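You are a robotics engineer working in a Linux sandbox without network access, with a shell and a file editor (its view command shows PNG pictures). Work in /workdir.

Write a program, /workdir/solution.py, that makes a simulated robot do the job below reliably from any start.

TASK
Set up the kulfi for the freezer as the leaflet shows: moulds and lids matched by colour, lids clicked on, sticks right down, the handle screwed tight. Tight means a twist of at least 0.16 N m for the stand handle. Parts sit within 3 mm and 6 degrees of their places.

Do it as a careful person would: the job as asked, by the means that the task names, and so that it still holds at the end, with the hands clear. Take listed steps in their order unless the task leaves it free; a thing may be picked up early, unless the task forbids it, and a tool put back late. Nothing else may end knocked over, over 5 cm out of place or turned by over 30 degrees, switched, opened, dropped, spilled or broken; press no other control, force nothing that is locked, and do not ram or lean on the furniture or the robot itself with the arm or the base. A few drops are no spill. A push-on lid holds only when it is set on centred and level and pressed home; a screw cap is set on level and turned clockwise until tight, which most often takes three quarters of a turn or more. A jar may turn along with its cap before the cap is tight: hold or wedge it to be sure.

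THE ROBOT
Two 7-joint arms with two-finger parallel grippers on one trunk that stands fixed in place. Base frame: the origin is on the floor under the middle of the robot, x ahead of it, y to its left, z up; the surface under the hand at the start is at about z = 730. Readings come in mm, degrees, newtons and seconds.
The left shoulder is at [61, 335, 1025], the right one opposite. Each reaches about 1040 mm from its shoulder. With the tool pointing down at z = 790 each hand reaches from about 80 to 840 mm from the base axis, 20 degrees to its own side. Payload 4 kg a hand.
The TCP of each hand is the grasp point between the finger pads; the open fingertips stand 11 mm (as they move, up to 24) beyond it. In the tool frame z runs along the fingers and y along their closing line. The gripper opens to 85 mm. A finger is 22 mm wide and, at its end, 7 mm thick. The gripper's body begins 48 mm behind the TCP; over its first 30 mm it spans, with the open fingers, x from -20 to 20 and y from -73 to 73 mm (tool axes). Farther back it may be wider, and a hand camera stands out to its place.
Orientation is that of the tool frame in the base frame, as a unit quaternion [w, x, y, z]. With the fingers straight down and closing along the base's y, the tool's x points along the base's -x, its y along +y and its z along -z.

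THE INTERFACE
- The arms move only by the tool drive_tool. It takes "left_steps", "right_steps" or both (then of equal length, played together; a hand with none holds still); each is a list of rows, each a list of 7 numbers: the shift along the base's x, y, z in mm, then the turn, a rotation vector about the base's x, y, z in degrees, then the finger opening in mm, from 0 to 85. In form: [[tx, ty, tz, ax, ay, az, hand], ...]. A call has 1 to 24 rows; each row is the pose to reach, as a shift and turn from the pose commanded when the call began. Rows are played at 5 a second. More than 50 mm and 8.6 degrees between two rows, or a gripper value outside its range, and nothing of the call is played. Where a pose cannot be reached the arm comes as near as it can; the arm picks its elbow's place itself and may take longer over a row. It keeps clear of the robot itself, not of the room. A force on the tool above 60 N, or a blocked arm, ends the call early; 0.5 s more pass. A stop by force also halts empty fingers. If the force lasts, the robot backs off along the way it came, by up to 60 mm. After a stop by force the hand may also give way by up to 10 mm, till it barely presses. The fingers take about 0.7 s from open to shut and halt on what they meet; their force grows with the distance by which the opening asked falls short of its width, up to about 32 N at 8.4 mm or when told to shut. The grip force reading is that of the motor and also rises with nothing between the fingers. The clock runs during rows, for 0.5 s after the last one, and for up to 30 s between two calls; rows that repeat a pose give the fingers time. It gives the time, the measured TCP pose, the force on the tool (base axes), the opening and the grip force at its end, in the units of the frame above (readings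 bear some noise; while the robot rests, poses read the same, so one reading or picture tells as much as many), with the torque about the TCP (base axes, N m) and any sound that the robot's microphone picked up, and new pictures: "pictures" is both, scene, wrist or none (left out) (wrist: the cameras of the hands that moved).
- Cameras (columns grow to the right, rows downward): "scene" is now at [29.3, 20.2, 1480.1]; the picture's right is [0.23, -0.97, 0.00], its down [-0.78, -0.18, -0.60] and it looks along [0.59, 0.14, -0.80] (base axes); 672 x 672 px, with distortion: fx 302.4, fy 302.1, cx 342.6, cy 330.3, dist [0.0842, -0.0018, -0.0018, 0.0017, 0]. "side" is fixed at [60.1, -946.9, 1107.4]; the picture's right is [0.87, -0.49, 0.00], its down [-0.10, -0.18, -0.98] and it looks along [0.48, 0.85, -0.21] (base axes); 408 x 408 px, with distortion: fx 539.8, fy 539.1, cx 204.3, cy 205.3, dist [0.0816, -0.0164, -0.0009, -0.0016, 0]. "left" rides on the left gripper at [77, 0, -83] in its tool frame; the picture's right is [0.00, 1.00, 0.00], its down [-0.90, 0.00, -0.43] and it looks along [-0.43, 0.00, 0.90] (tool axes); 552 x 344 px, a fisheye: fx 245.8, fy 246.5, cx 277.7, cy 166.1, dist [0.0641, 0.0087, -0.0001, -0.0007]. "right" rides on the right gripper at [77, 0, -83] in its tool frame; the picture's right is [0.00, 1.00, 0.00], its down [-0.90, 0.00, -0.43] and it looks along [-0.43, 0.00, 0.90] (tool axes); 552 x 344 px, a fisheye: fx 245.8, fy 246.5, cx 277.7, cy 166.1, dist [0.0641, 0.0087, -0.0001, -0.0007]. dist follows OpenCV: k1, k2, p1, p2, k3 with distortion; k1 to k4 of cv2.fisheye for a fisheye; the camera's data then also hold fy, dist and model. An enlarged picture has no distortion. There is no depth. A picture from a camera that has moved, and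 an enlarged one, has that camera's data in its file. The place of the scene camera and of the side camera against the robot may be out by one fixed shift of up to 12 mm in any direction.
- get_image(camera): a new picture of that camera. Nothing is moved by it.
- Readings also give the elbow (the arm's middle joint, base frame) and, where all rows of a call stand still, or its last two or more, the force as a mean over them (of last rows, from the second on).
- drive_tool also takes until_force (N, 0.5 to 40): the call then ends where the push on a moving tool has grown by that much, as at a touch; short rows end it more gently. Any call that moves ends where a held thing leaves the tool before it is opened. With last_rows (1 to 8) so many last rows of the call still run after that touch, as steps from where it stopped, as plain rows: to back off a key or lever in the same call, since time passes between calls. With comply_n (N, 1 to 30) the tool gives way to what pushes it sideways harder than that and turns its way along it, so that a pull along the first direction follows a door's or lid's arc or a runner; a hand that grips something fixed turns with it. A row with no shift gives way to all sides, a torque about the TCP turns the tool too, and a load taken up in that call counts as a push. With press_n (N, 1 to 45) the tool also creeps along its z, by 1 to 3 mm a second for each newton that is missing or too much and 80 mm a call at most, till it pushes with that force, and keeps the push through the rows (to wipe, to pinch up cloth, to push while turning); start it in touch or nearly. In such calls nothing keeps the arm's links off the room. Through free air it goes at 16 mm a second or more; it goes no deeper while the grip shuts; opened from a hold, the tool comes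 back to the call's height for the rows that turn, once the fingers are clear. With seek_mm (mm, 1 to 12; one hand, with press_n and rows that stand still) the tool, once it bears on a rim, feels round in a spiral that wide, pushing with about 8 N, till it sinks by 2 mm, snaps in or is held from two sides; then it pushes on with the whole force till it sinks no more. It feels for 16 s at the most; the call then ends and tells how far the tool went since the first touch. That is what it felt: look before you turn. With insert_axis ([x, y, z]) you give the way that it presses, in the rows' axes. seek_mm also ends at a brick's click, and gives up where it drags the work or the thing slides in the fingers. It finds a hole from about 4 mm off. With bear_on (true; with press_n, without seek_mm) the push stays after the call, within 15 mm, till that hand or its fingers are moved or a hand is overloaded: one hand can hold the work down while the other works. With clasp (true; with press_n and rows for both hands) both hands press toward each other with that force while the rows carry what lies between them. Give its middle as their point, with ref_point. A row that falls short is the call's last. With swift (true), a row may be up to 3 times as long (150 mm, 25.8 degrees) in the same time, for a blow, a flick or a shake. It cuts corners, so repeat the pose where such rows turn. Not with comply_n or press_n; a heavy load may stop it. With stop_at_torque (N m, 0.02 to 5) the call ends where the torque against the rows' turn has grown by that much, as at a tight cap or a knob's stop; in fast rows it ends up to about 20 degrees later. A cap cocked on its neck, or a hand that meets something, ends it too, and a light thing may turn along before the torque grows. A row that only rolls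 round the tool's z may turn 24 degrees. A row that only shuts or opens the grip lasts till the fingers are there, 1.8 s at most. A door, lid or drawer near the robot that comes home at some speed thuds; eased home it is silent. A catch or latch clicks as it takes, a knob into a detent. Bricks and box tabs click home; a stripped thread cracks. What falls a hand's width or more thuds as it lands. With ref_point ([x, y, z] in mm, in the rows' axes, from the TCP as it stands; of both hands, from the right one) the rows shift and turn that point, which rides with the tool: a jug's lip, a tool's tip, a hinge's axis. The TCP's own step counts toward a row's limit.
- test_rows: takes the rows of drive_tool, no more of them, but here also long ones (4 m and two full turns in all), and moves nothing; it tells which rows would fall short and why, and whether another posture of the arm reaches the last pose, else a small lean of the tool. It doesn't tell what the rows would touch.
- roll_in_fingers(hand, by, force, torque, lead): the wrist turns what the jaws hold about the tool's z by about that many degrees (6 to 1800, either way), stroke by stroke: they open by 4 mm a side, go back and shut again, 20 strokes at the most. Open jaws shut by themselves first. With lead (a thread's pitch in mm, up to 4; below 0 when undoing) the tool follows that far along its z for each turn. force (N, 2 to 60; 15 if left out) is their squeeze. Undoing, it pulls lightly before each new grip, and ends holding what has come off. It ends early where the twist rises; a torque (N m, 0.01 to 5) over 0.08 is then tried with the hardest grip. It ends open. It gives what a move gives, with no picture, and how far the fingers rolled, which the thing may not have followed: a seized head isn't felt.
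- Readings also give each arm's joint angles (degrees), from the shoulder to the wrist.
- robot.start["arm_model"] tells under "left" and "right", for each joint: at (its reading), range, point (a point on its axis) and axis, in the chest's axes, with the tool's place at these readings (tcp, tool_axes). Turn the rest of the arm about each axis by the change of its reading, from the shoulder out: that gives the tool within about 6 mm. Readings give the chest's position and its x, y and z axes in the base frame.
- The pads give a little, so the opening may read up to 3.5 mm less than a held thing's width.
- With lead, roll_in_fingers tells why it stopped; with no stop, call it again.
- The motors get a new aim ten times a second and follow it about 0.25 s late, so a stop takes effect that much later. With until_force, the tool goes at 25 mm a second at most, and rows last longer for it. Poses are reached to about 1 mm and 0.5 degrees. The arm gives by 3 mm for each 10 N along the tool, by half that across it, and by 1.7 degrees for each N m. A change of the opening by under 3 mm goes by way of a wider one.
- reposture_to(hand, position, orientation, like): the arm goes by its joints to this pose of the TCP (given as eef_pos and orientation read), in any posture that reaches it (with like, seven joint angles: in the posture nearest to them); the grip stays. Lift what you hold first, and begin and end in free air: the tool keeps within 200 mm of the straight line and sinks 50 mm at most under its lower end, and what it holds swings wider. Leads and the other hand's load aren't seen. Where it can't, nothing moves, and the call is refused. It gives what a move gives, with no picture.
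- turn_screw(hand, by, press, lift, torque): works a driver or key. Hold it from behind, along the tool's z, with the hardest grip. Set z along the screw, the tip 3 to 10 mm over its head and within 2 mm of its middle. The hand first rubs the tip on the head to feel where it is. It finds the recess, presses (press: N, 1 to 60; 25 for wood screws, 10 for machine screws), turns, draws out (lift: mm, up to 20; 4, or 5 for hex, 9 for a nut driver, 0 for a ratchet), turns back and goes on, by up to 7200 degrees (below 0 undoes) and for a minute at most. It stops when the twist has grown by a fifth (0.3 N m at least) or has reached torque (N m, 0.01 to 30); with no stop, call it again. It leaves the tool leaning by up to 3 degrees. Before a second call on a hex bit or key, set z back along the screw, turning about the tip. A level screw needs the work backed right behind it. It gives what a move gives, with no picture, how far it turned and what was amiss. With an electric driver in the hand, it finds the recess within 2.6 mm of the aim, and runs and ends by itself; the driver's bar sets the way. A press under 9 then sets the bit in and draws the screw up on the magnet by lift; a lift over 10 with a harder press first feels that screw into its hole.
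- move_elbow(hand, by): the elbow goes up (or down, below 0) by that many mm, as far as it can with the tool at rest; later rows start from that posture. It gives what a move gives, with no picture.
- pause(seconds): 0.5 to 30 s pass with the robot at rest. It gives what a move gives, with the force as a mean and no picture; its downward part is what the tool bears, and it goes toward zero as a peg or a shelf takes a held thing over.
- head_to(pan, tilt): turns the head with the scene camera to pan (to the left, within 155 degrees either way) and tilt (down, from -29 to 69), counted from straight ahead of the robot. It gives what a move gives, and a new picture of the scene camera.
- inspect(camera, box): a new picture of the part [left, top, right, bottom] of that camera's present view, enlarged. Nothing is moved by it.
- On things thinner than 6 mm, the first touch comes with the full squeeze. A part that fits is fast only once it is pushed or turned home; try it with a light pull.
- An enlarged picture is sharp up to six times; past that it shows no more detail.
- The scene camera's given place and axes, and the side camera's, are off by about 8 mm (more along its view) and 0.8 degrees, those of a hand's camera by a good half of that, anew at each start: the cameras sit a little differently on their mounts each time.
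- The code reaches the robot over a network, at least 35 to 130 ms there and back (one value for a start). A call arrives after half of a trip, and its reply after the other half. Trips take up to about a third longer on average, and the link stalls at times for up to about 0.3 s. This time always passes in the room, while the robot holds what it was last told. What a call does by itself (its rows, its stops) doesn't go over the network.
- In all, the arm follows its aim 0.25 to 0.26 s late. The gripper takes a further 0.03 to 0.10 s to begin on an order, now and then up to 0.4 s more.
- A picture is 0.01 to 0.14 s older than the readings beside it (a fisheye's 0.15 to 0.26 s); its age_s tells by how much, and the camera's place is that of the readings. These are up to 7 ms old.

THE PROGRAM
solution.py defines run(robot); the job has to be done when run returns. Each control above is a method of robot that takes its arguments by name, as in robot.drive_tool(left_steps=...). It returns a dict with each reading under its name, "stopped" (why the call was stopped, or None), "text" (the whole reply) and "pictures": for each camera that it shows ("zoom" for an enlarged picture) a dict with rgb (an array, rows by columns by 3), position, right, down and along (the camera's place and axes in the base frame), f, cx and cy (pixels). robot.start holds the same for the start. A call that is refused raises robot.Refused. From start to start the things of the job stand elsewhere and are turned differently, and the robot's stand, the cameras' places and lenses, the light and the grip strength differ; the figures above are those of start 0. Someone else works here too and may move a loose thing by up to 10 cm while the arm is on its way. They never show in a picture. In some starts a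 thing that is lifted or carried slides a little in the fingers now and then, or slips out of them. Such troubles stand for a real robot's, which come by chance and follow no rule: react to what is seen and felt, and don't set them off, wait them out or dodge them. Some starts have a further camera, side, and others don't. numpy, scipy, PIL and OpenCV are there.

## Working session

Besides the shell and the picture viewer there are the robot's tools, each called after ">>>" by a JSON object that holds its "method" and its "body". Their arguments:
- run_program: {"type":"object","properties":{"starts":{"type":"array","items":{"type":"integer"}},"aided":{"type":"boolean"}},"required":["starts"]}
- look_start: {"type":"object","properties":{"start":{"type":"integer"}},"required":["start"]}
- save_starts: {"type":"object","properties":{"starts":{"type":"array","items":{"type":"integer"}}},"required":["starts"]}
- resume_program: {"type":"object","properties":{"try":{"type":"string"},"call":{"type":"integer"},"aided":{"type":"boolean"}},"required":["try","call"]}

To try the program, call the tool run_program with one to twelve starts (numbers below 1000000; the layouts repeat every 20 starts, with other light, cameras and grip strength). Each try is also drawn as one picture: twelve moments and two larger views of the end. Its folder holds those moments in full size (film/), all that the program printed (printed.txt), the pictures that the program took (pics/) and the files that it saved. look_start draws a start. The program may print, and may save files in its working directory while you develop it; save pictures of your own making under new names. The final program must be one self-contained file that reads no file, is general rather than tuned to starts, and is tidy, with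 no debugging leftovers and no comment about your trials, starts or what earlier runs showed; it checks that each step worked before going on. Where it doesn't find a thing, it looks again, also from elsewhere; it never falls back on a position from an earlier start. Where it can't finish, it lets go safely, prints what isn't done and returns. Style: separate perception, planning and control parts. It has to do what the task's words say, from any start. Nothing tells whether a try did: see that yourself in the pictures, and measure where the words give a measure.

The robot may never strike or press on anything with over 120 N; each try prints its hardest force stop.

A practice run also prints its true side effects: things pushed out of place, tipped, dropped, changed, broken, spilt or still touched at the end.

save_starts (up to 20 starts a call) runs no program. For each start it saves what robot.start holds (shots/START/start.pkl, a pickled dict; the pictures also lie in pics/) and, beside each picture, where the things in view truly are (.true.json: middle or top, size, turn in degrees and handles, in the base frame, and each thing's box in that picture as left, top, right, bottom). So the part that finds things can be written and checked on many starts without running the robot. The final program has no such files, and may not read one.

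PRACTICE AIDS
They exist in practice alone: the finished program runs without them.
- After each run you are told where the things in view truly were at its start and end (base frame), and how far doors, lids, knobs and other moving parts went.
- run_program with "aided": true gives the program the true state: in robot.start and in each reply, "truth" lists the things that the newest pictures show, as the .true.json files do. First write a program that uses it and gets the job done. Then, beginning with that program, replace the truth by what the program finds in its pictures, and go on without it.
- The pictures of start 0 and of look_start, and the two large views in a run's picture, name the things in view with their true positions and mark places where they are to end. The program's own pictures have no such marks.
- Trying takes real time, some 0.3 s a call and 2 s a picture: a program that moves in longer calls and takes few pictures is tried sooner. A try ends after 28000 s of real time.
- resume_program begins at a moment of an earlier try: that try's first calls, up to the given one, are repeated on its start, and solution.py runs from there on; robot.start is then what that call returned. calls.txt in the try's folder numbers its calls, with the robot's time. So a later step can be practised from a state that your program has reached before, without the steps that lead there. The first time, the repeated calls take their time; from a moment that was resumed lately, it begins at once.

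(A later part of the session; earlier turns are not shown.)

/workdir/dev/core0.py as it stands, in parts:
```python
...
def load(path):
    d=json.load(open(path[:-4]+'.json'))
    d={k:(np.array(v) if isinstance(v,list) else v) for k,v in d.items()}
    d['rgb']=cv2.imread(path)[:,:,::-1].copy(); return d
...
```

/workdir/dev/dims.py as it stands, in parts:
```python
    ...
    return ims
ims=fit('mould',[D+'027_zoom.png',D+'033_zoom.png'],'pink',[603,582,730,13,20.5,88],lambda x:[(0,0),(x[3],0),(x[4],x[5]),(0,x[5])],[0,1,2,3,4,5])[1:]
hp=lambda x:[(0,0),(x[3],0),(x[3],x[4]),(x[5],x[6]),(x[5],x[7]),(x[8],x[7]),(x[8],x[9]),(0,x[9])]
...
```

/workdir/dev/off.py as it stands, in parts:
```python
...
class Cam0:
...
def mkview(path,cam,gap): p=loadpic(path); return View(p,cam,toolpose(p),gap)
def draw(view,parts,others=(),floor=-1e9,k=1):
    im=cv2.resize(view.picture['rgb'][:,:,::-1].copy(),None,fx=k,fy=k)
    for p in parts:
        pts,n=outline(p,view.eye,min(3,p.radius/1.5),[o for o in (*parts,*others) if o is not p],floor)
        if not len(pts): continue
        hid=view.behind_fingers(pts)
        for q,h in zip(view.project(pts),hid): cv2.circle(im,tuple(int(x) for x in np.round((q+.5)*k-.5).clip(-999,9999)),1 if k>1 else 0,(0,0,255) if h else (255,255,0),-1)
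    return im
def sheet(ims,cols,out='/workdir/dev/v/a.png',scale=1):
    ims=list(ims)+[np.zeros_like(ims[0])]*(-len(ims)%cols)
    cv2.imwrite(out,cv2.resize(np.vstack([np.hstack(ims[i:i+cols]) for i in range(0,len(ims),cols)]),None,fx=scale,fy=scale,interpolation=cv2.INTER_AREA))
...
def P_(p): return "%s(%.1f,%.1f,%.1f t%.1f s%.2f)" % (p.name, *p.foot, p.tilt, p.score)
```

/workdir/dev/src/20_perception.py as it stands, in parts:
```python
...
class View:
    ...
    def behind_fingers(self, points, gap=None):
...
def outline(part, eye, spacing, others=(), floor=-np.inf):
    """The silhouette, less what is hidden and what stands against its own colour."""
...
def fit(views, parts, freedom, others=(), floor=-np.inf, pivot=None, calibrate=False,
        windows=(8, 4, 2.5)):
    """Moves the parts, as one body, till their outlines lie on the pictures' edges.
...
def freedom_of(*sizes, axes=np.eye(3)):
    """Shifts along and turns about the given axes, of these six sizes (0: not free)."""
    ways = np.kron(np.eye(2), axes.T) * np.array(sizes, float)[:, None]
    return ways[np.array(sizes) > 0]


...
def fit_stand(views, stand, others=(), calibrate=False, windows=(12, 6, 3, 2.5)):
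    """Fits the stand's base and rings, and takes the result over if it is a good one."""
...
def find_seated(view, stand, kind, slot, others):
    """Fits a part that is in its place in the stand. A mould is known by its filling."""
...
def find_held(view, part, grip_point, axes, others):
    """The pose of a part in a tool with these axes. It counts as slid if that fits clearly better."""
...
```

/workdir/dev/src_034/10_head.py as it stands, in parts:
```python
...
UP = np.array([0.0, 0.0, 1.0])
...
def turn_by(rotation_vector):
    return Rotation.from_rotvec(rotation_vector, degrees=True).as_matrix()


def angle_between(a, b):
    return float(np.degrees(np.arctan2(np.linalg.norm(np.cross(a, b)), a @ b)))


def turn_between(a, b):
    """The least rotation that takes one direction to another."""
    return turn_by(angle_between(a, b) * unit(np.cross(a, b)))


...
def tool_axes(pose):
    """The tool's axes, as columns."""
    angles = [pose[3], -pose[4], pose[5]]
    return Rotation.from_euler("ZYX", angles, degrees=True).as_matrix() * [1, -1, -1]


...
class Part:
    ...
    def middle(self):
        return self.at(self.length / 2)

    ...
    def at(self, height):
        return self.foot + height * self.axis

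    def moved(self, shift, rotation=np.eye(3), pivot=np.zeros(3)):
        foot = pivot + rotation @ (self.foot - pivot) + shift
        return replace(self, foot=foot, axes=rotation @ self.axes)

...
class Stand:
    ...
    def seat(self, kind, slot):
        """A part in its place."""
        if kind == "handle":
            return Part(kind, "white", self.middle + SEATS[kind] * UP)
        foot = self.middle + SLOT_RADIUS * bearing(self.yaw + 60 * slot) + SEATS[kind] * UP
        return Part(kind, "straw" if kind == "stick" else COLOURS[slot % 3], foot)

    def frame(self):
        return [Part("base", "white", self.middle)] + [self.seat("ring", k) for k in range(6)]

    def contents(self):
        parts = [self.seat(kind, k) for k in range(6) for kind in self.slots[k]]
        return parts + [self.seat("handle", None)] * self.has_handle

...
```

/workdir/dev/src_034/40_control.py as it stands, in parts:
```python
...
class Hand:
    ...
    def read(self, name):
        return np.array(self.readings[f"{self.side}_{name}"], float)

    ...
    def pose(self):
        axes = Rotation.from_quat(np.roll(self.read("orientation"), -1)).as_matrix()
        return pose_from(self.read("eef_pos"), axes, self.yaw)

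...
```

```bash
cd /workdir/runs/034_start45; ls; cat printed.txt; ls pics | wc -l; ls pics | head -8; ls film; wc -l calls.txt; sed -n 1,6p calls.txt | cut -c1-200
```

```text
calls.txt
film
film.png
pics
printed.txt
solution.py
Mishap: the orange mould slipped out of the right hand
Mishap: the pink mould slipped out of the left hand
Mishap: the place for the stick cannot be made out
Mishap: no stick is in sight
Mishap: the stick cannot be made out
Mishap: no stick is in sight
Mishap: no stick is in sight
Mishap: no stick is in sight
Mishap: no stick is in sight
Not done: 1 x stick, 1 x handle
286
000_left.json
000_left.png
000_right.json
000_right.png
000_scene.json
000_scene.png
000_side.json
000_side.png
00_0s.png
01_26s.png
02_98s.png
03_127s.png
04_192s.png
05_245s.png
06_368s.png
07_460s.png
08_576s.png
09_714s.png
10_1013s.png
11_1127s.png
447 calls.txt
1 5.4 s drive_tool
2 6.3 s drive_tool
3 11.7 s drive_tool
4 13.1 s drive_tool
5 13.2 s inspect
6 16.0 s drive_tool
```

View /workdir/runs/034_start45/film.png

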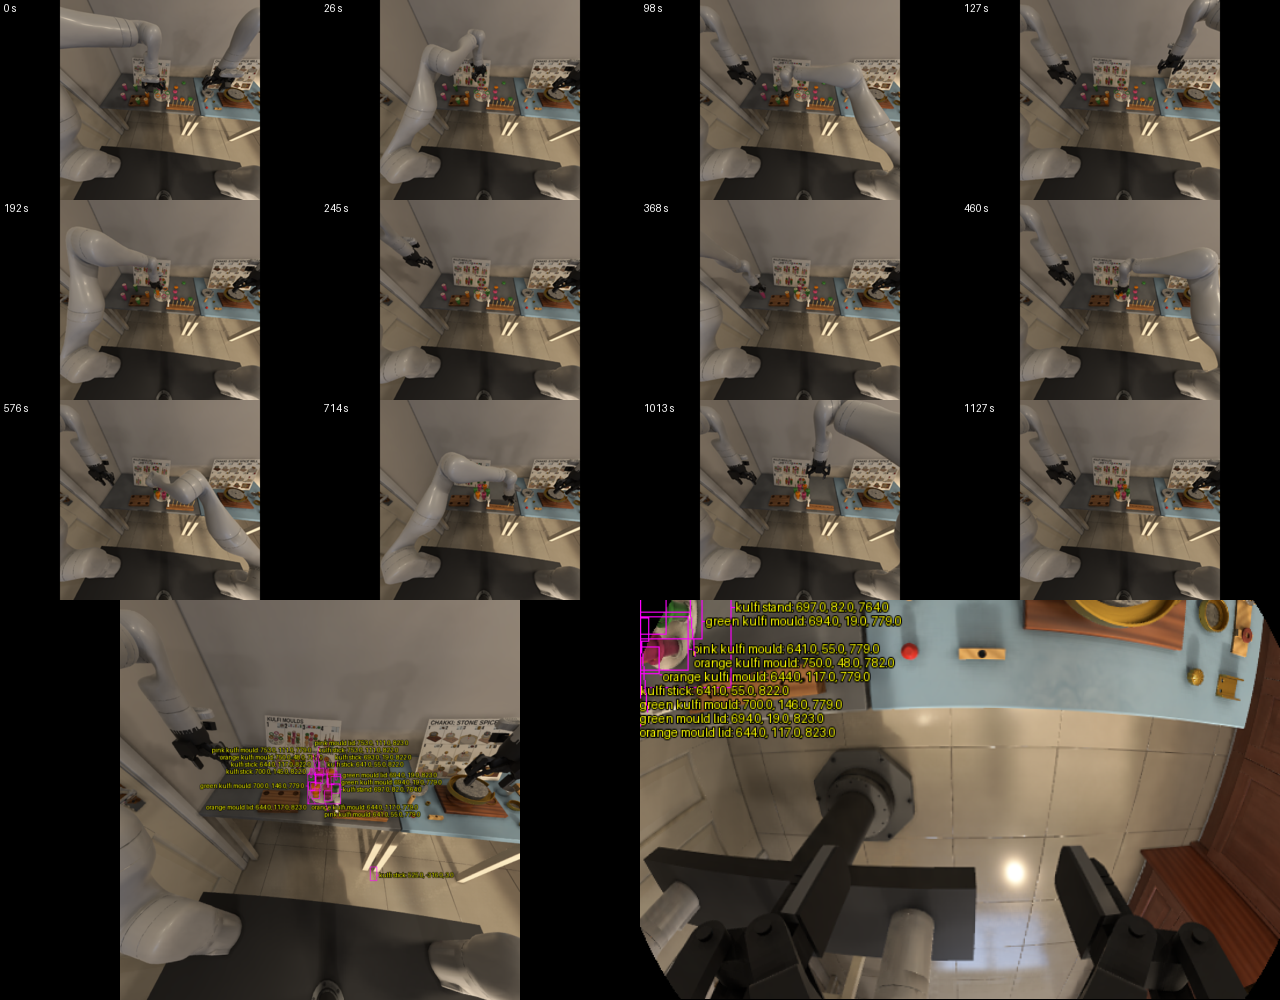

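```bash
cd /workdir/runs/034_start45; ls pics/*zoom*.png | wc -l;  ls pics/*zoom*.png | xargs -n1 basename | tr '\n' ' ' | sed 's/_zoom.png//g'; grep inspect calls.txt | awk '{printf "%s:%s ", $1,$2}'
```

```text
139
007 009 012 015 017 020 024 027 029 032 034 037 040 051 053 056 060 062 064 068 070 073 075 081 091 096 105 115 117 119 122 125 127 131 133 135 138 143 151 156 164 170 179 184 186 194 199 206 211 220 225 234 239 241 243 251 256 264 268 280 286 287 288 295 300 301 302 310 315 316 317 319 320 321 331 336 337 338 345 351 352 353 360 365 366 367 369 372 373 374 376 378 379 380 382 384 385 386 388 390 391 392 394 402 404 406 409 411 413 418 420 422 425 427 429 433 435 437 440 442 444 449 451 453 456 458 460 465 467 469 472 474 476 481 483 485 488 490 492 5:13.2 7:16.1 9:19.0 11:26.3 13:30.4 15:34.5 18:44.1 20:46.8 22:49.8 24:54.9 26:59.3 28:63.6 30:97.9 39:114.9 41:117.9 43:120.9 46:127.0 48:129.8 50:132.7 53:163.8 55:167.9 57:172.1 59:177.6 64:186.9 72:203.8 77:214.3 84:230.8 93:245.5 95:248.4 97:251.4 100:257.6 102:260.3 104:263.3 107:296.4 109:300.6 111:304.7 113:311.3 118:322.0 125:337.1 130:346.6 137:361.4 142:372.0 150:391.1 155:400.6 157:403.6 164:426.1 168:433.9 175:451.7 179:459.8 188:479.5 192:488.3 201:508.0 205:515.9 207:519.6 209:524.0 217:539.9 221:548.1 229:563.9 233:572.9 244:599.6 249:609.5 250:609.6 251:610.3 258:628.5 263:637.8 264:637.9 265:638.6 272:654.7 277:663.9 278:664.0 279:664.6 281:667.0 282:667.0 283:667.7 292:685.0 297:694.5 298:694.6 299:695.3 306:710.9 311:721.1 312:721.2 313:721.7 320:736.1 325:746.4 326:746.5 327:747.1 329:750.4 331:754.6 332:754.8 333:755.6 335:758.6 337:762.7 338:762.8 339:763.5 341:767.0 343:771.5 344:771.6 345:772.5 347:775.7 349:779.9 350:780.0 351:780.5 353:783.8 360:801.0 362:803.9 364:806.9 367:813.2 369:815.9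 371:818.9 375:856.3 377:859.2 379:862.1 382:867.7 384:870.4 386:873.5 389:910.0 391:913.2 393:916.1 396:922.1 398:924.9 400:927.6 404:964.2 406:967.2 408:970.1 411:976.1 413:978.9 415:981.8 419:1018.9 421:1021.9 423:1024.8 426:1031.1 428:1033.8 430:1036.8 434:1074.5 436:1077.4 438:1080.4 441:1086.6 443:1089.4 445:1092.4 
```

```bash
cd /workdir/dev; cat > /tmp/a.py <<'E'
from off import *
ims=[]
for n in (81,91,96,105,151,164,179,199,211,225,239,241,243,256,268,365,366,367,369,374):
    im=cv2.imread('/workdir/runs/034_start45/pics/%03d_zoom.png'%n); im=cv2.resize(im,(552,552))
    cv2.putText(im,str(n),(5,30),0,1,(255,255,255),2); ims.append(im)
sheet(ims,5,scale=.55)
E
./py /tmp/a.py
```

```text
(no output)
```

View /workdir/dev/v/a.png

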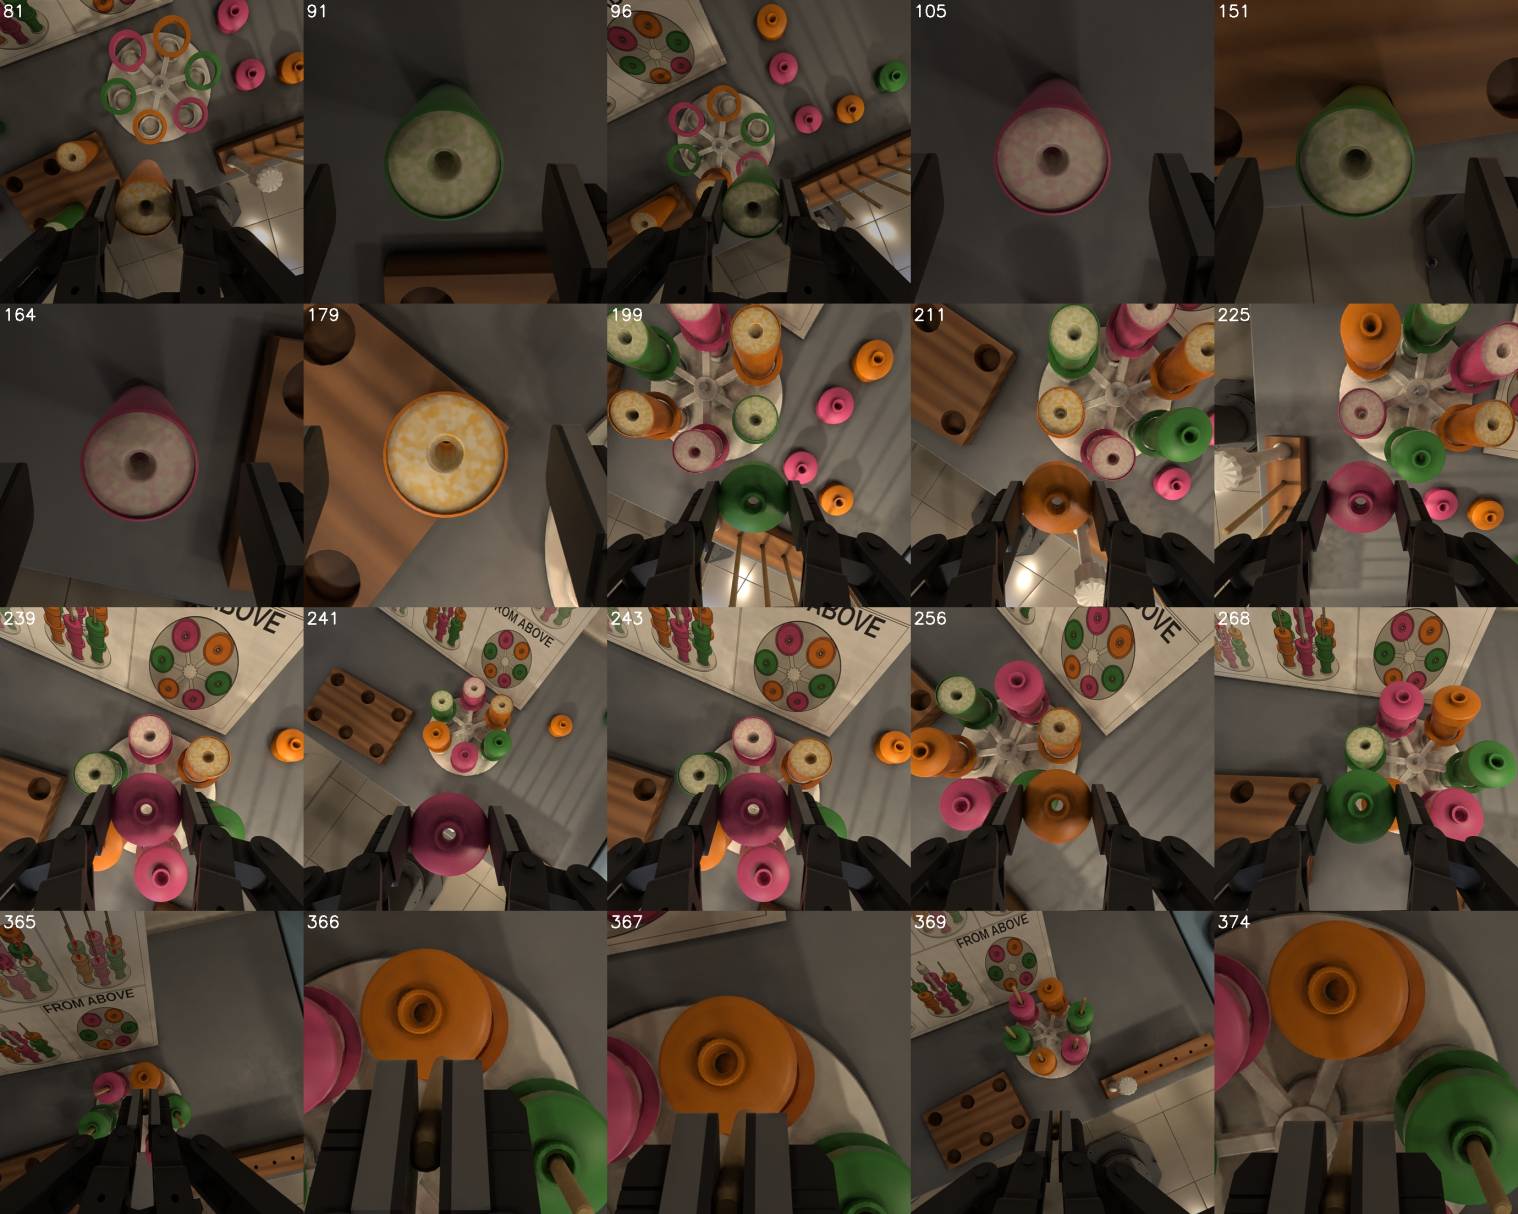

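```bash
cd /workdir/dev; cat > /tmp/a.py <<'E'
from off import *
D='/workdir/runs/034_start45/pics/%03d_zoom.png'
print(json.load(open((D%199)[:-4]+'.json')).keys())
st=Stand(np.array([696.5,82.3,730.]),85.3)
cams={}
def side(v): 
    return v
for n,slots,gap in ((184,0,40),(186,0,40),(199,1,48),(211,1,48),(225,1,48),(239,1,48),(243,1,48),(256,1,48),(268,2,48),(366,2,6),(374,2,6)):
    c=Cam0(); v=mkview(D%n,c,gap)
    s=Stand(st.middle.copy(),st.yaw,[['mould'] for _ in range(6)])
    if slots==0: s.slots[4]=[]
    fit(( [v]),s.frame(),freedom_of(.1,.1,0,0,0,2),s.contents(),calibrate=True,windows=(20,12,6,3,2.5))
    out=[]
    for k in range(6):
        kind='lid' if (slots==2 and k==4) else 'mould'
        m=find_seated(v,s,kind,k,[]); d=(m.foot-s.seat(kind,k).foot)
        out.append('%d:(%.1f %.1f s%.2f)'%(k,d[0],d[1],m.score) if m.score>.5 else '')
    print(n,np.round(v.pose),c.error,*out)
ims=[]
for n in (179,184,186,194,256,268):
    im=cv2.imread(D%n); im=cv2.resize(im,(552,552))
    cv2.putText(im,str(n),(5,30),0,1,(255,255,255),2); ims.append(im)
sheet(ims,3,scale=.9)
E
./py /tmp/a.py; sed -n 150,165p ../runs/034_start45/calls.txt | tr '\n' ';'
```

```text
dict_keys(['position', 'right', 'down', 'along', 'f', 'cx', 'cy', 'age_s'])
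184 [717.  11. 944.  49.  30.  -0.] [2.62 3.23 9.48 0.46 0.53 0.77] 0:(-1.8 0.4 s0.95) 1:(-0.6 -0.8 s0.92) 2:(0.1 -0.9 s0.89)   5:(-0.1 1.4 s0.95)
186 [716.  10. 945.  48.  26.   1.] [2.28 2.26 9.22 0.28 0.59 0.77] 0:(-1.8 0.6 s0.95) 1:(-0.6 -0.6 s0.91) 2:(-0.2 -0.8 s0.92)   5:(-0.0 1.6 s0.94)
199 [643.  -8. 888.  29.  15.  -0.] [1.92 1.58 9.25 0.08 0.41 0.92] 0:(-1.8 0.3 s0.78) 1:(-0.9 -0.1 s0.88) 2:(-0.4 -0.3 s0.96) 3:(1.0 -0.5 s0.99) 4:(7.0 5.9 s0.79) 5:(0.0 1.0 s0.83)
211 [593.  81. 882.  37.  15.  -0.] [2.82 0.17 8.74 0.04 0.28 0.75] 0:(-1.8 0.3 s0.86) 1:(-0.8 -0.5 s1.00) 2:(-0.2 -0.5 s0.93)   5:(1.0 1.7 s0.84)
225 [644.  -7. 883.  94.  15.  -0.] [ 3.1  -0.26  8.96  0.    0.32  0.7 ] 0:(-0.9 0.9 s0.94)  2:(0.0 -0.7 s0.99)   5:(0.8 1.9 s0.87)
239 [695.  89. 883.  22.  30.  -0.] [3.1  0.8  8.16 0.05 0.49 0.72] 0:(-1.7 0.6 s0.94)    4:(6.6 4.0 s0.84) 5:(-0.0 1.8 s0.89)
243 [697.  85. 886.  23.  31.   0.] [2.94 0.75 8.41 0.04 0.56 0.73] 0:(-1.7 0.7 s0.95) 1:(-1.7 -3.4 s0.64)   4:(6.6 4.2 s0.83) 5:(0.0 1.8 s0.93)
256 [708.  -1. 885.  49.  30.  -0.] [2.62 2.67 9.25 0.31 0.54 0.79] 0:(-1.8 0.1 s0.83)    4:(6.2 5.6 s0.83) 
268 [632. 140. 883.   7.  40.  -0.] [1.91 1.87 9.92 0.28 0.68 0.59] 0:(-2.4 0.6 s0.85)    4:(7.8 3.9 s0.51) 
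366 [732.  52. 979. -13.  28.   0.] [4.26 0.29 2.51 0.56 0.35 0.38]      
374 [734.  53. 982. -13.  17.  -0.] [ 4.03 -2.98  0.14 -0.02  0.22  0.02]      
150 391.1 s inspect;151 393.8 s drive_tool;152 394.8 s drive_tool;153 396.8 s drive_tool;154 400.4 s drive_tool;155 400.6 s inspect;156 403.5 s drive_tool;157 403.6 s inspect;158 406.0 s drive_tool;159 407.4 s drive_tool;160 410.7 s drive_tool;161 411.6 s drive_tool;162 412.6 s drive_tool;163 426.0 s drive_tool;164 426.1 s inspect;165 428.6 s drive_tool;
```

View /workdir/dev/v/a.png

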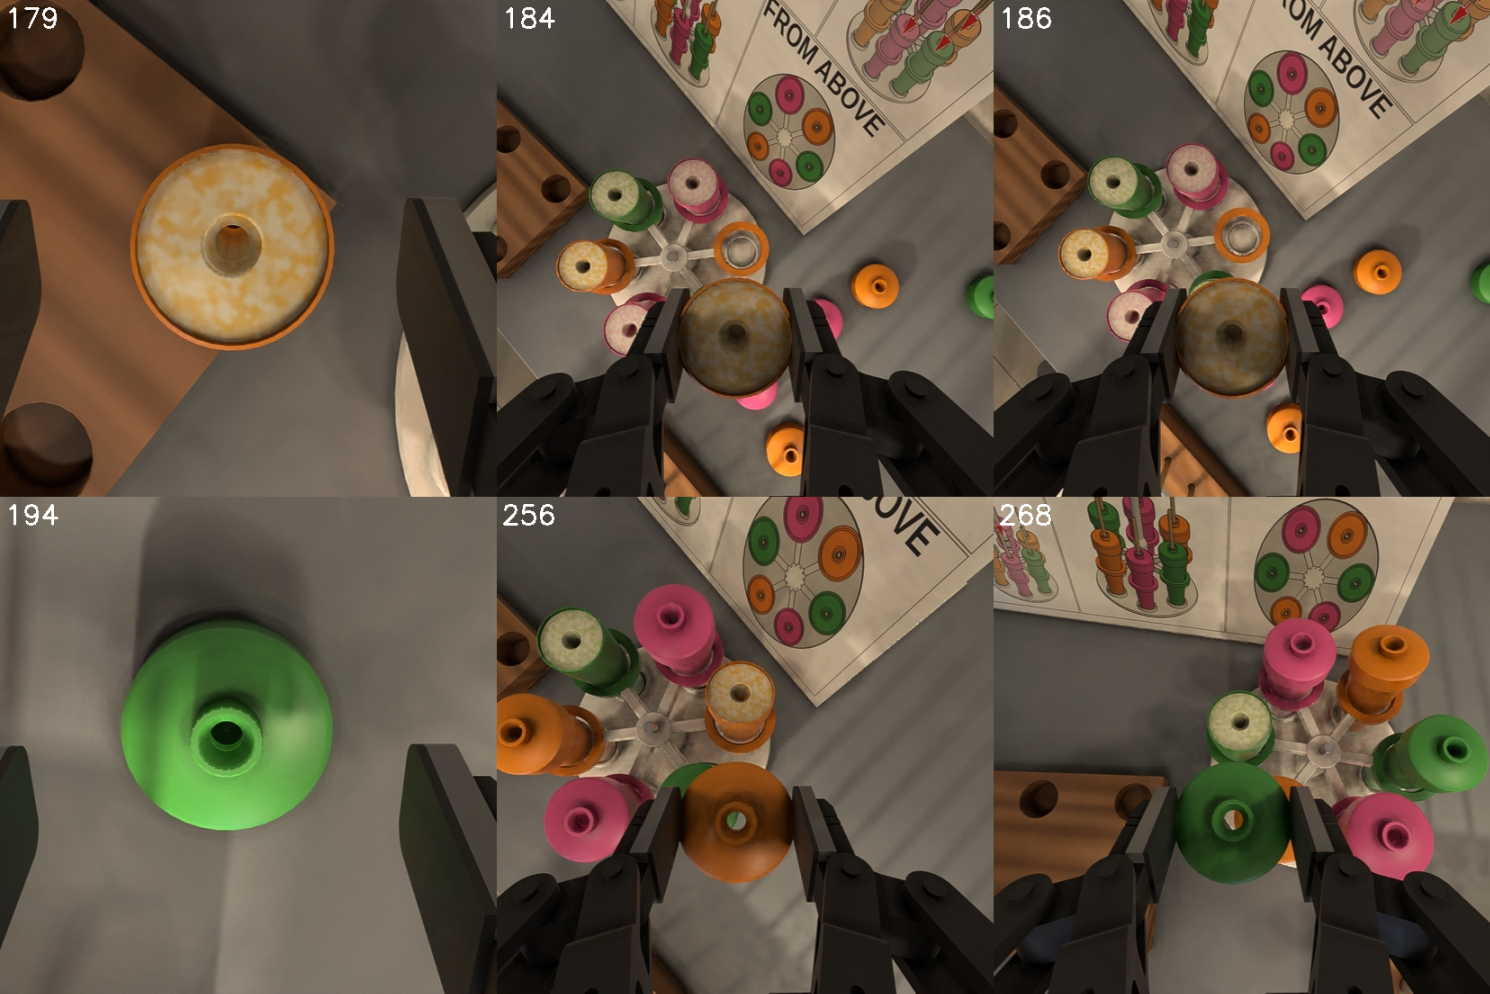

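```bash
cd /workdir/dev; cat > t28.py <<'E'
import re,glob,os,numpy as np
# mould insertions: lean, measured swing, touch height against the plan, true tilt
rows=[]
for d in sorted(glob.glob('/workdir/runs/0[23]*')):
    if not os.path.exists(d+'/log.txt'): continue
    r=os.path.basename(d); L=open(d+'/log.txt').read().split('\n'); cur=None
    for l in L:
        if '>> put_in' in l: cur=dict(r=r,t=l.split()[0],put=np.array(re.search(r'\[(.*?)\]',l)[1].split(),float),held=[],touch=[],tr=[],kind=None)
        if cur is None: continue
        m=re.search(r'HELD (\d+) (\w+ )?(\w+)\(.* s(\S+)\) foot off \(tool\) \[(.*?)\] turn \[(.*?)\]',l)
        if m: cur['kind']=m[3]; cur['held'].append((int(m[1]),float(m[4]),np.array(m[5].split(),float),np.array(m[6].split(),float)[1]))
        m=re.search(r"drive . \d+ \{'until_force': 4\} -> \[(.*?)\].*F \[(.*?)\].*stopped in row",l)
        if m: cur['touch'].append((np.array(m[1].split(),float),np.array(m[2].split(),float)))
        if 'TRUTH' in l: cur['tr']+=re.findall(r'mould\((\S+) y\S+ t(\d+)',l)
        if '<< put_in' in l or '!! put_in' in l:
            if cur['kind']=='mould': rows.append(cur)
            cur=None
print(len(rows))
dz=[]
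for c in rows:
    if not c['touch']: continue
    z=c['touch'][-1][0][2]-c['put'][2]; sw=sum(h[3] for h in c['held'] if h[1]>.5); dz.append(z)
    if abs(sw)>1.5 or abs(z)>1.5 or len(c['touch'])>1: print(c['r'],c['t'],'lean %.0f'%c['put'][4],[(h[0],h[1],float(h[3]),float(h[2][2])) for h in c['held']],'dz %.1f'%z,len(c['touch']),c['touch'][-1][1],c['tr'][-3:])
print(np.percentile(dz,[1,10,50,90,99]))
print(np.histogram([c['put'][4] for c in rows],bins=np.arange(-2.5,60,5))[0])
E
./py t28.py | cut -c1-260
```

```text
150
023_start24 102.8 lean 15 [(14, 0.96, -0.3, -0.2)] dz -1.9 1 [ 1.2 -0.9 -0.2] []
023_start26 166.0 lean 15 [(20, 0.98, -0.4, -1.2)] dz -1.8 1 [0.3 0.4 0.4] []
023_start26 208.5 lean 15 [(24, 0.96, -0.4, -0.6)] dz -3.0 1 [-0.4  0.6 -0.2] []
024_start27 108.3 lean 15 [(14, 0.89, -0.3, -1.3)] dz -1.7 1 [0.8 0.7 0.2] [('691,152,847', '1'), ('690,152,834', '1'), ('690,152,779', '0')]
024_start27 157.4 lean 15 [(18, 0.9, -0.6, 0.7)] dz 2.0 1 [ 0.2 -0.9  0.9] [('745,121,848', '1'), ('745,121,834', '1'), ('745,121,779', '0')]
024_start27 236.7 lean 25 [(24, 0.96, -0.3, 2.8)] dz 1.7 1 [ 0.1  0.1 -0.4] [('744,58,850', '1'), ('743,56,837', '1'), ('745,56,779', '1')]
025_start29 133.5 lean 15 [(15, 0.91, -0.9, 16.7), (16, 0.93, 0.4, 1.3)] dz 18.6 1 [-0.3  1.1  0.5] [('635,271,847', '0'), ('634,272,834', '0'), ('635,271,779', '0')]
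025_start29 159.0 lean 15 [(18, 0.96, -0.3, -0.3)] dz -2.1 1 [ 0.2 -0.3  0. ] [('744,209,849', '0'), ('745,209,834', '1'), ('744,208,779', '0')]
025_start29 204.8 lean 15 [(22, 0.95, -0.2, 1.4)] dz 3.3 1 [ 0.6 -0.4  0.4] [('635,210,848', '0'), ('635,208,834', '0'), ('635,208,779', '0')]
025_start30 159.8 lean 15 [(18, 0.98, -0.3, 1.9)] dz 1.8 1 [0.  0.5 0.4] [('669,186,849', '0'), ('669,186,835', '0'), ('669,185,779', '0')]
025_start30 209.0 lean 15 [(22, 0.86, 0.4, 2.9)] dz 2.7 1 [-0.9 -0.1  0.2] [('662,124,846', '1'), ('662,124,832', '0'), ('661,124,779', '0')]
025_start30 238.6 lean 35 [(24, 0.8, 0.1, 0.8)] dz -1.7 1 [-0.3  0.4  0. ] [('770,110,851', '0'), ('769,110,836', '0'), ('769,110,779', '1')]
026_start9 307.8 lean 30 [(33, 0.94, 0.6, 0.7)] dz -2.2 1 [-0.2  2.1 -0.2] [('692,176,854', '3'), ('691,174,836', '3'), ('690,176,779', '2')]
027_start16 112.8 lean 15 [(14, 0.86, -0.4, -1.1)] dz -1.6 1 [ 0.1  0.2 -0.1] [('544,239,853', '0'), ('542,238,835', '0'), ('541,239,779', '0')]
027_start5 107.5 lean 20 [(14, 0.86, -0.1, -0.6)] dz -1.7 1 [-0.4  0.4  0.5] [('645,117,853', '0'), ('644,116,835', '0'), ('645,116,779', '0')]
028_start31 224.7 lean 20 [(24, 0.75, -0.2, 0.6)] dz -2.0 1 [ 0.3 -0.3 -0.6] [('704,76,853', '0'), ('705,74,835', '0'), ('706,73,779', '0')]
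028_start31 281.7 lean 15 [(28, 0.93, -0.5, -1.1)] dz -2.0 1 [ 0.4 -0.6  0.1] [('774,158,851', '0'), ('773,159,833', '0'), ('774,158,779', '0')]
028_start32 189.8 lean 15 [(20, 0.93, 2.6, 2.3)] dz 3.5 1 [-0.3  0.  -0.8] [('743,173,852', '1'), ('743,171,832', '1'), ('744,171,779', '1')]
028_start32 241.3 lean 15 [(24, 0.98, -0.4, 0.2)] dz 1.7 1 [ 0.   0.9 -0.1] [('634,110,851', '0'), ('635,109,833', '0'), ('636,109,779', '0')]
029_start11 292.6 lean 15 [(33, 0.98, -0.4, -0.8)] dz -1.7 1 [ 0.8  0.9 -0.1] [('665,176,833', '0'), ('666,175,835', '0'), ('666,176,779', '0')]
029_start9 182.4 lean 15 [(21, 0.95, -0.3, -0.6)] dz -2.1 1 [ 0.7 -0.1  0.1] [('743,208,833', '0'), ('745,208,835', '0'), ('744,209,779', '1')]
030_start35 130.2 lean 15 [(16, 0.94, -0.7, 0.9)] dz 2.0 1 [ 0.  -0.2  0.5] [('692,225,852', '0'), ('692,226,834', '0'), ('693,225,779', '0')]
030_start37 155.4 lean 15 [(18, 0.97, -0.5, 1.3)] dz 3.5 1 [-0.3  0.   0.3] [('744,171,850', '1'), ('744,171,832', '1'), ('744,172,779', '0')]
030_start37 180.3 lean 15 [(20, 0.96, -0.5, 0.6)] dz 2.0 1 [ 0.6  0.3 -0.3] [('635,109,851', '1'), ('635,110,834', '1'), ('635,109,779', '0')]
030_start37 231.6 lean 15 [(24, 0.97, -0.4, -0.7)] dz -1.8 1 [0.5 1.2 0.2] [('745,108,852', '0'), ('744,109,835', '0'), ('744,108,779', '0')]
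030_start38 180.5 lean 15 [(20, 0.95, -0.7, 1.2)] dz 2.1 1 [ 1.1  1.  -0.4] [('771,236,851', '0'), ('771,233,832', '0'), ('772,233,779', '0')]
030_start38 205.4 lean 15 [(22, 0.97, -0.2, 0.9)] dz 2.0 1 [-0.1  0.   0.3] [('660,181,851', '0'), ('658,181,834', '0'), ('657,181,779', '0')]
030_start39 157.8 lean 15 [(18, 0.92, 0.3, 3.2)] dz 4.1 1 [-0.1 -0.2  0.3] [('635,271,833', '2'), ('635,271,779', '2'), ('637,271,779', '0')]
030_start39 204.5 lean 15 [(22, 0.96, -0.5, 1.0)] dz 1.7 1 [-0.6 -0.3  0. ] [('743,271,853', '1'), ('743,271,834', '1'), ('744,272,779', '0')]
030_start39 382.4 lean 25 [(40, 0.96, 0.1, 1.3)] dz -2.5 1 [ 0.3 -0.3  1.3] [('636,208,855', '0'), ('636,209,837', '0'), ('636,209,779', '0')]
032_start3 226.7 lean 15 [(24, 0.88, -0.4, -0.4)] dz -2.9 1 [ 0.3 -0.8 -0.1] [('690,-23,852', '0'), ('690,-24,834', '0'), ('691,-23,779', '0')]
032_start3 365.3 lean 15 [(36, 0.96, -0.8, -0.5)] dz -1.8 1 [ 2.  -1.1 -0.1] [('637,71,853', '1'), ('635,71,835', '1'), ('634,70,779', '0')]
032_start4 236.9 lean 30 [(23, 0.78, 0.3, 0.3)] dz -1.7 1 [ 0.6 -0.3 -0.3] [('732,127,854', '1'), ('732,127,835', '1'), ('733,127,779', '1')]
032_start4 485.4 lean 30 [(44, 0.87, 0.7, 0.2)] dz -2.4 1 [-0.1 -0.7 -0.2] [('678,154,852', '0'), ('678,157,835', '0'), ('678,158,779', '0')]
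032_start4 637.7 lean 40 [(56, 0.89, -0.0, -0.1)] dz -1.8 1 [ 1.2 -2.1  0.7] [('787,158,853', '2'), ('787,159,835', '2'), ('787,158,779', '2')]
032_start6 390.4 lean 15 [(42, 0.95, -0.5, -1.4)] dz -1.7 1 [ 0.1 -0.5  0.2] [('642,99,852', '1'), ('642,98,834', '0'), ('642,99,779', '1')]
033_start18 223.8 lean 30 [(23, 0.82, 0.3, 0.6)] dz -3.0 1 [0.4 1.4 0.6] [('710,144,855', '1'), ('711,145,837', '1'), ('711,145,779', '0')]
033_start18 682.0 lean 40 [(59, 0.85, -0.0, -0.0)] dz -2.9 1 [ 0.5 -0.1  0. ] [('722,269,855', '1'), ('721,270,836', '0'), ('721,270,779', '1')]
033_start6 241.7 lean 20 [(27, 0.94, -0.1, -1.3)] dz -4.1 1 [-0.8 -0.3  0.6] [('637,161,852', '0'), ('639,160,835', '0'), ('638,160,779', '0')]
033_start7 715.3 lean 15 [(69, 0.98, 1.0, 3.5)] dz 3.3 1 [-0.3  0.5  0.8] [('691,153,853', '1'), ('691,153,834', '1'), ('691,153,779', '1')]
035_start41 573.5 lean 25 [(63, 0.96, 0.0, 1.0)] dz -1.7 1 [0.1 0.2 0.3] [('640,218,855', '1'), ('638,219,836', '1'), ('638,218,779', '1')]
035_start45 104.8 lean 20 [(14, 0.88, 2.7, 3.0)] dz 3.3 1 [-0.2 -0.1  0.1] [('645,114,852', '1'), ('645,117,835', '1'), ('645,118,779', '1')]
035_start45 134.3 lean 15 [(16, 0.85, -0.7, -1.4)] dz -3.9 1 [0.3 0.8 0.8] [('692,21,852', '0'), ('692,20,834', '1'), ('690,18,779', '1')]
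035_start45 163.0 lean 15 [(18, 0.92, -0.5, 0.8)] dz 2.0 1 [-0.2  0.2 -0.2] [('751,109,834', '0'), ('753,108,833', '0'), ('753,109,779', '0')]
035_start45 217.2 lean 15 [(22, 0.94, -0.4, 1.0)] dz 2.3 1 [-0.1  0.3 -0.1] [('637,54,853', '0'), ('639,54,834', '0'), ('639,55,779', '0')]
[-3.459 -1.8   -0.45   1.82   3.806]
[  0   0   0 115  11   8  12   2   2   0   0   0]
```

```bash
cd /workdir/dev; cat > /tmp/a.py <<'E'
from off import *
D='/workdir/runs/034_start45/pics/%03d_zoom.png'
st=Stand(np.array([696.5,82.3,730.]),85.3,[['mould'] for _ in range(6)]); st.slots[4]=[]
c=Cam0(); vs=[mkview(D%n,c,40) for n in (24,27,29,32,34,37)]
for v in vs: v.gap=85; print(np.round(v.pose))
s0=Stand(np.array([696.5,82.3,730.]),85.3)
print(fit_stand(vs[3:],s0,calibrate=True,windows=(30,20,12,6,3,2.5)),c.error,s0.middle,s0.yaw)
ims=[]
for n in (184,186):
    v=mkview(D%n,c,40); ax=tool_axes(v.pose)
    for lean in (30,):
        a=ax@np.array([np.sin(np.radians(lean)),0,-np.cos(np.radians(lean))])
        m=Part('mould','orange',v.pose[:3]+4*ax[:,2]-86*a,turn_between(UP,a))
        h=find_held(v,m,m.at(86),ax,st.frame()+st.contents())
        print(n,P_(m),P_(h),(h.foot-m.foot)@ax,(h.at(86)-m.at(86))@ax,np.degrees(np.cross(m.axis,h.axis))@ax)
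        ims+=[draw(v,[m],k=3)[850:1300,500:1100],draw(v,[h],k=3)[850:1300,500:1100]]
sheet(ims,2)
E
./py /tmp/a.py
```

```text
[ 631. -248. 1089.    0.    8.    0.]
[ 599. -162. 1111.    0.   28.    0.]
[ 619.  -31. 1081.    0.    8.   -0.]
[653.  63. 968. 104.   5. -14.]
[660.  59. 931.  33.  15.   0.]
[662.  48. 969. -37.   5.  14.]
True [3.86 1.01 8.86 0.08 0.28 0.26] [696.81  81.2  730.  ] 85.71665228743758
184 orange mould(718.6,12.6,854.7 t0.2 s0.00) orange mould(724.7,16.8,858.1 t4.4 s0.97) [7.94 1.84 0.61] [ 2.32  0.34 -2.35] [-0.87  4.23 -0.5 ]
186 orange mould(712.3,8.4,855.3 t4.2 s0.00) orange mould(713.7,8.9,856.6 t3.8 s0.91) [ 1.8   0.77 -0.63] [ 1.36  0.24 -0.88] [-0.31  0.34 -0.18]
```

View /workdir/dev/v/a.png

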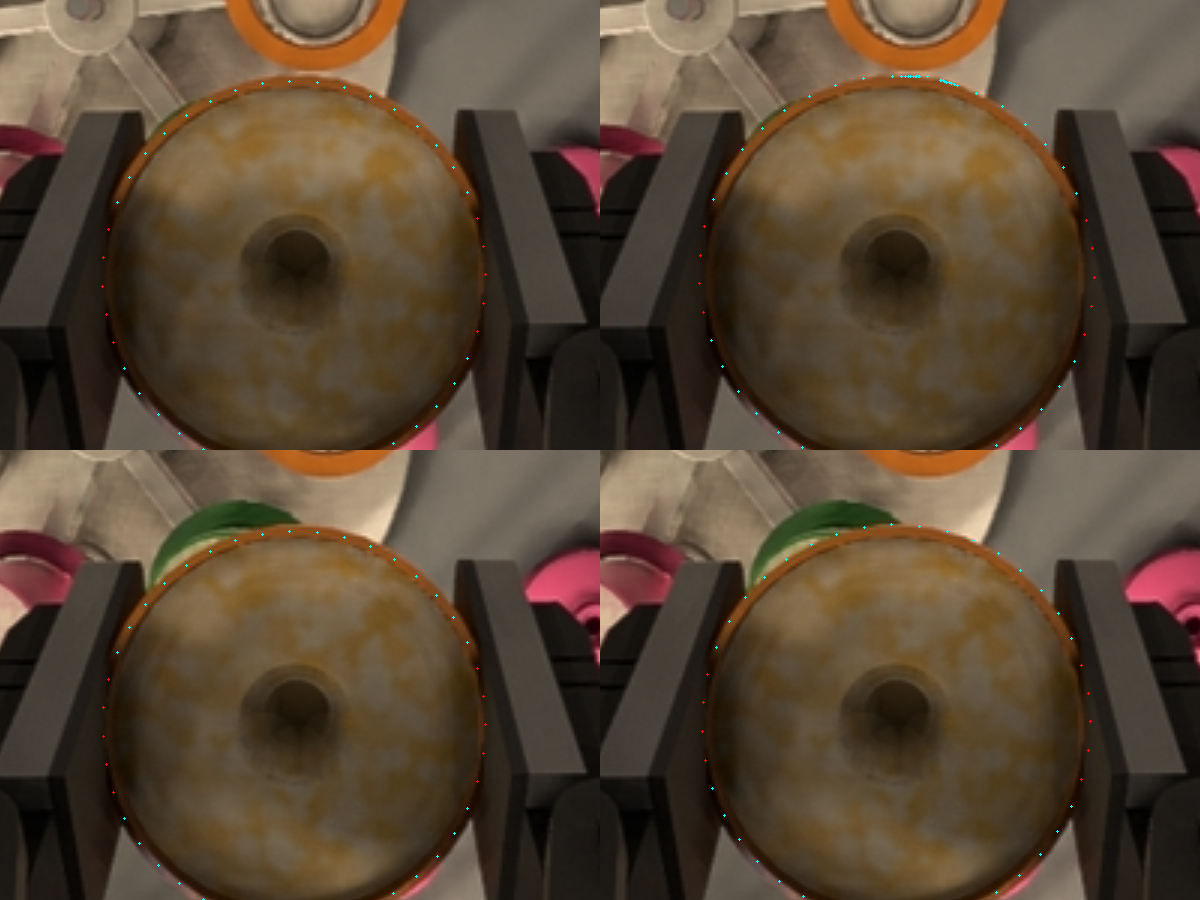

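```bash
cd /workdir/dev; cat >> /tmp/a.py <<'E'
v=mkview(D%184,c,40); ax=tool_axes(v.pose); oth=st.frame()+st.contents()
a=ax@np.array([np.sin(np.radians(30)),0,-np.cos(np.radians(30))])
m=Part('mould','orange',v.pose[:3]+4*ax[:,2]-86*a,turn_between(UP,a)); g=m.at(86)
for sw in (-6,-3,0,1,2,3,4,5,6,8):
    q=m.moved(0,turn_by(sw*ax[:,1]),g)
    h=fit([v],[q],freedom_of(2,1,2,1,1.5,0,axes=ax),oth,pivot=g,windows=(7,4,2.5,2.5))[0]
    pts,_=outline(h,v.eye,1.5,oth)
    print(sw,'score %.2f'%h.score,(~v.behind_fingers(pts)).sum(),(h.at(86)-g)@ax,np.degrees(np.cross(m.axis,h.axis))@ax,'sight angle %.1f'%angle_between(h.axis,v.eye-h.at(88)))
E
./py /tmp/a.py | tail -10
```

```text
-6 score 0.83 67 [ 0.71  0.5  -0.19] [-0.2  -5.41 -0.11] sight angle 7.1
-3 score 0.83 67 [ 0.99  0.49 -0.57] [-0.3  -2.33 -0.17] sight angle 10.2
0 score 0.82 66 [ 1.4   0.47 -1.13] [-0.46  0.39 -0.26] sight angle 13.0
1 score 0.86 66 [ 1.55  0.47 -1.34] [-0.52  1.15 -0.3 ] sight angle 13.8
2 score 0.88 66 [ 1.7   0.44 -1.55] [-0.6   1.97 -0.34] sight angle 14.6
3 score 0.92 66 [ 1.93  0.39 -1.83] [-0.65  2.89 -0.38] sight angle 15.6
4 score 0.97 97 [ 2.26  0.35 -2.26] [-0.94  4.2  -0.54] sight angle 17.0
5 score 0.97 97 [ 2.25  0.36 -2.26] [-0.84  4.25 -0.49] sight angle 17.1
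6 score 0.95 96 [ 2.29  0.32 -2.33] [-0.74  4.32 -0.43] sight angle 17.1
8 score 0.96 95 [ 2.35  0.31 -2.36] [-0.5   4.42 -0.29] sight angle 17.1
```

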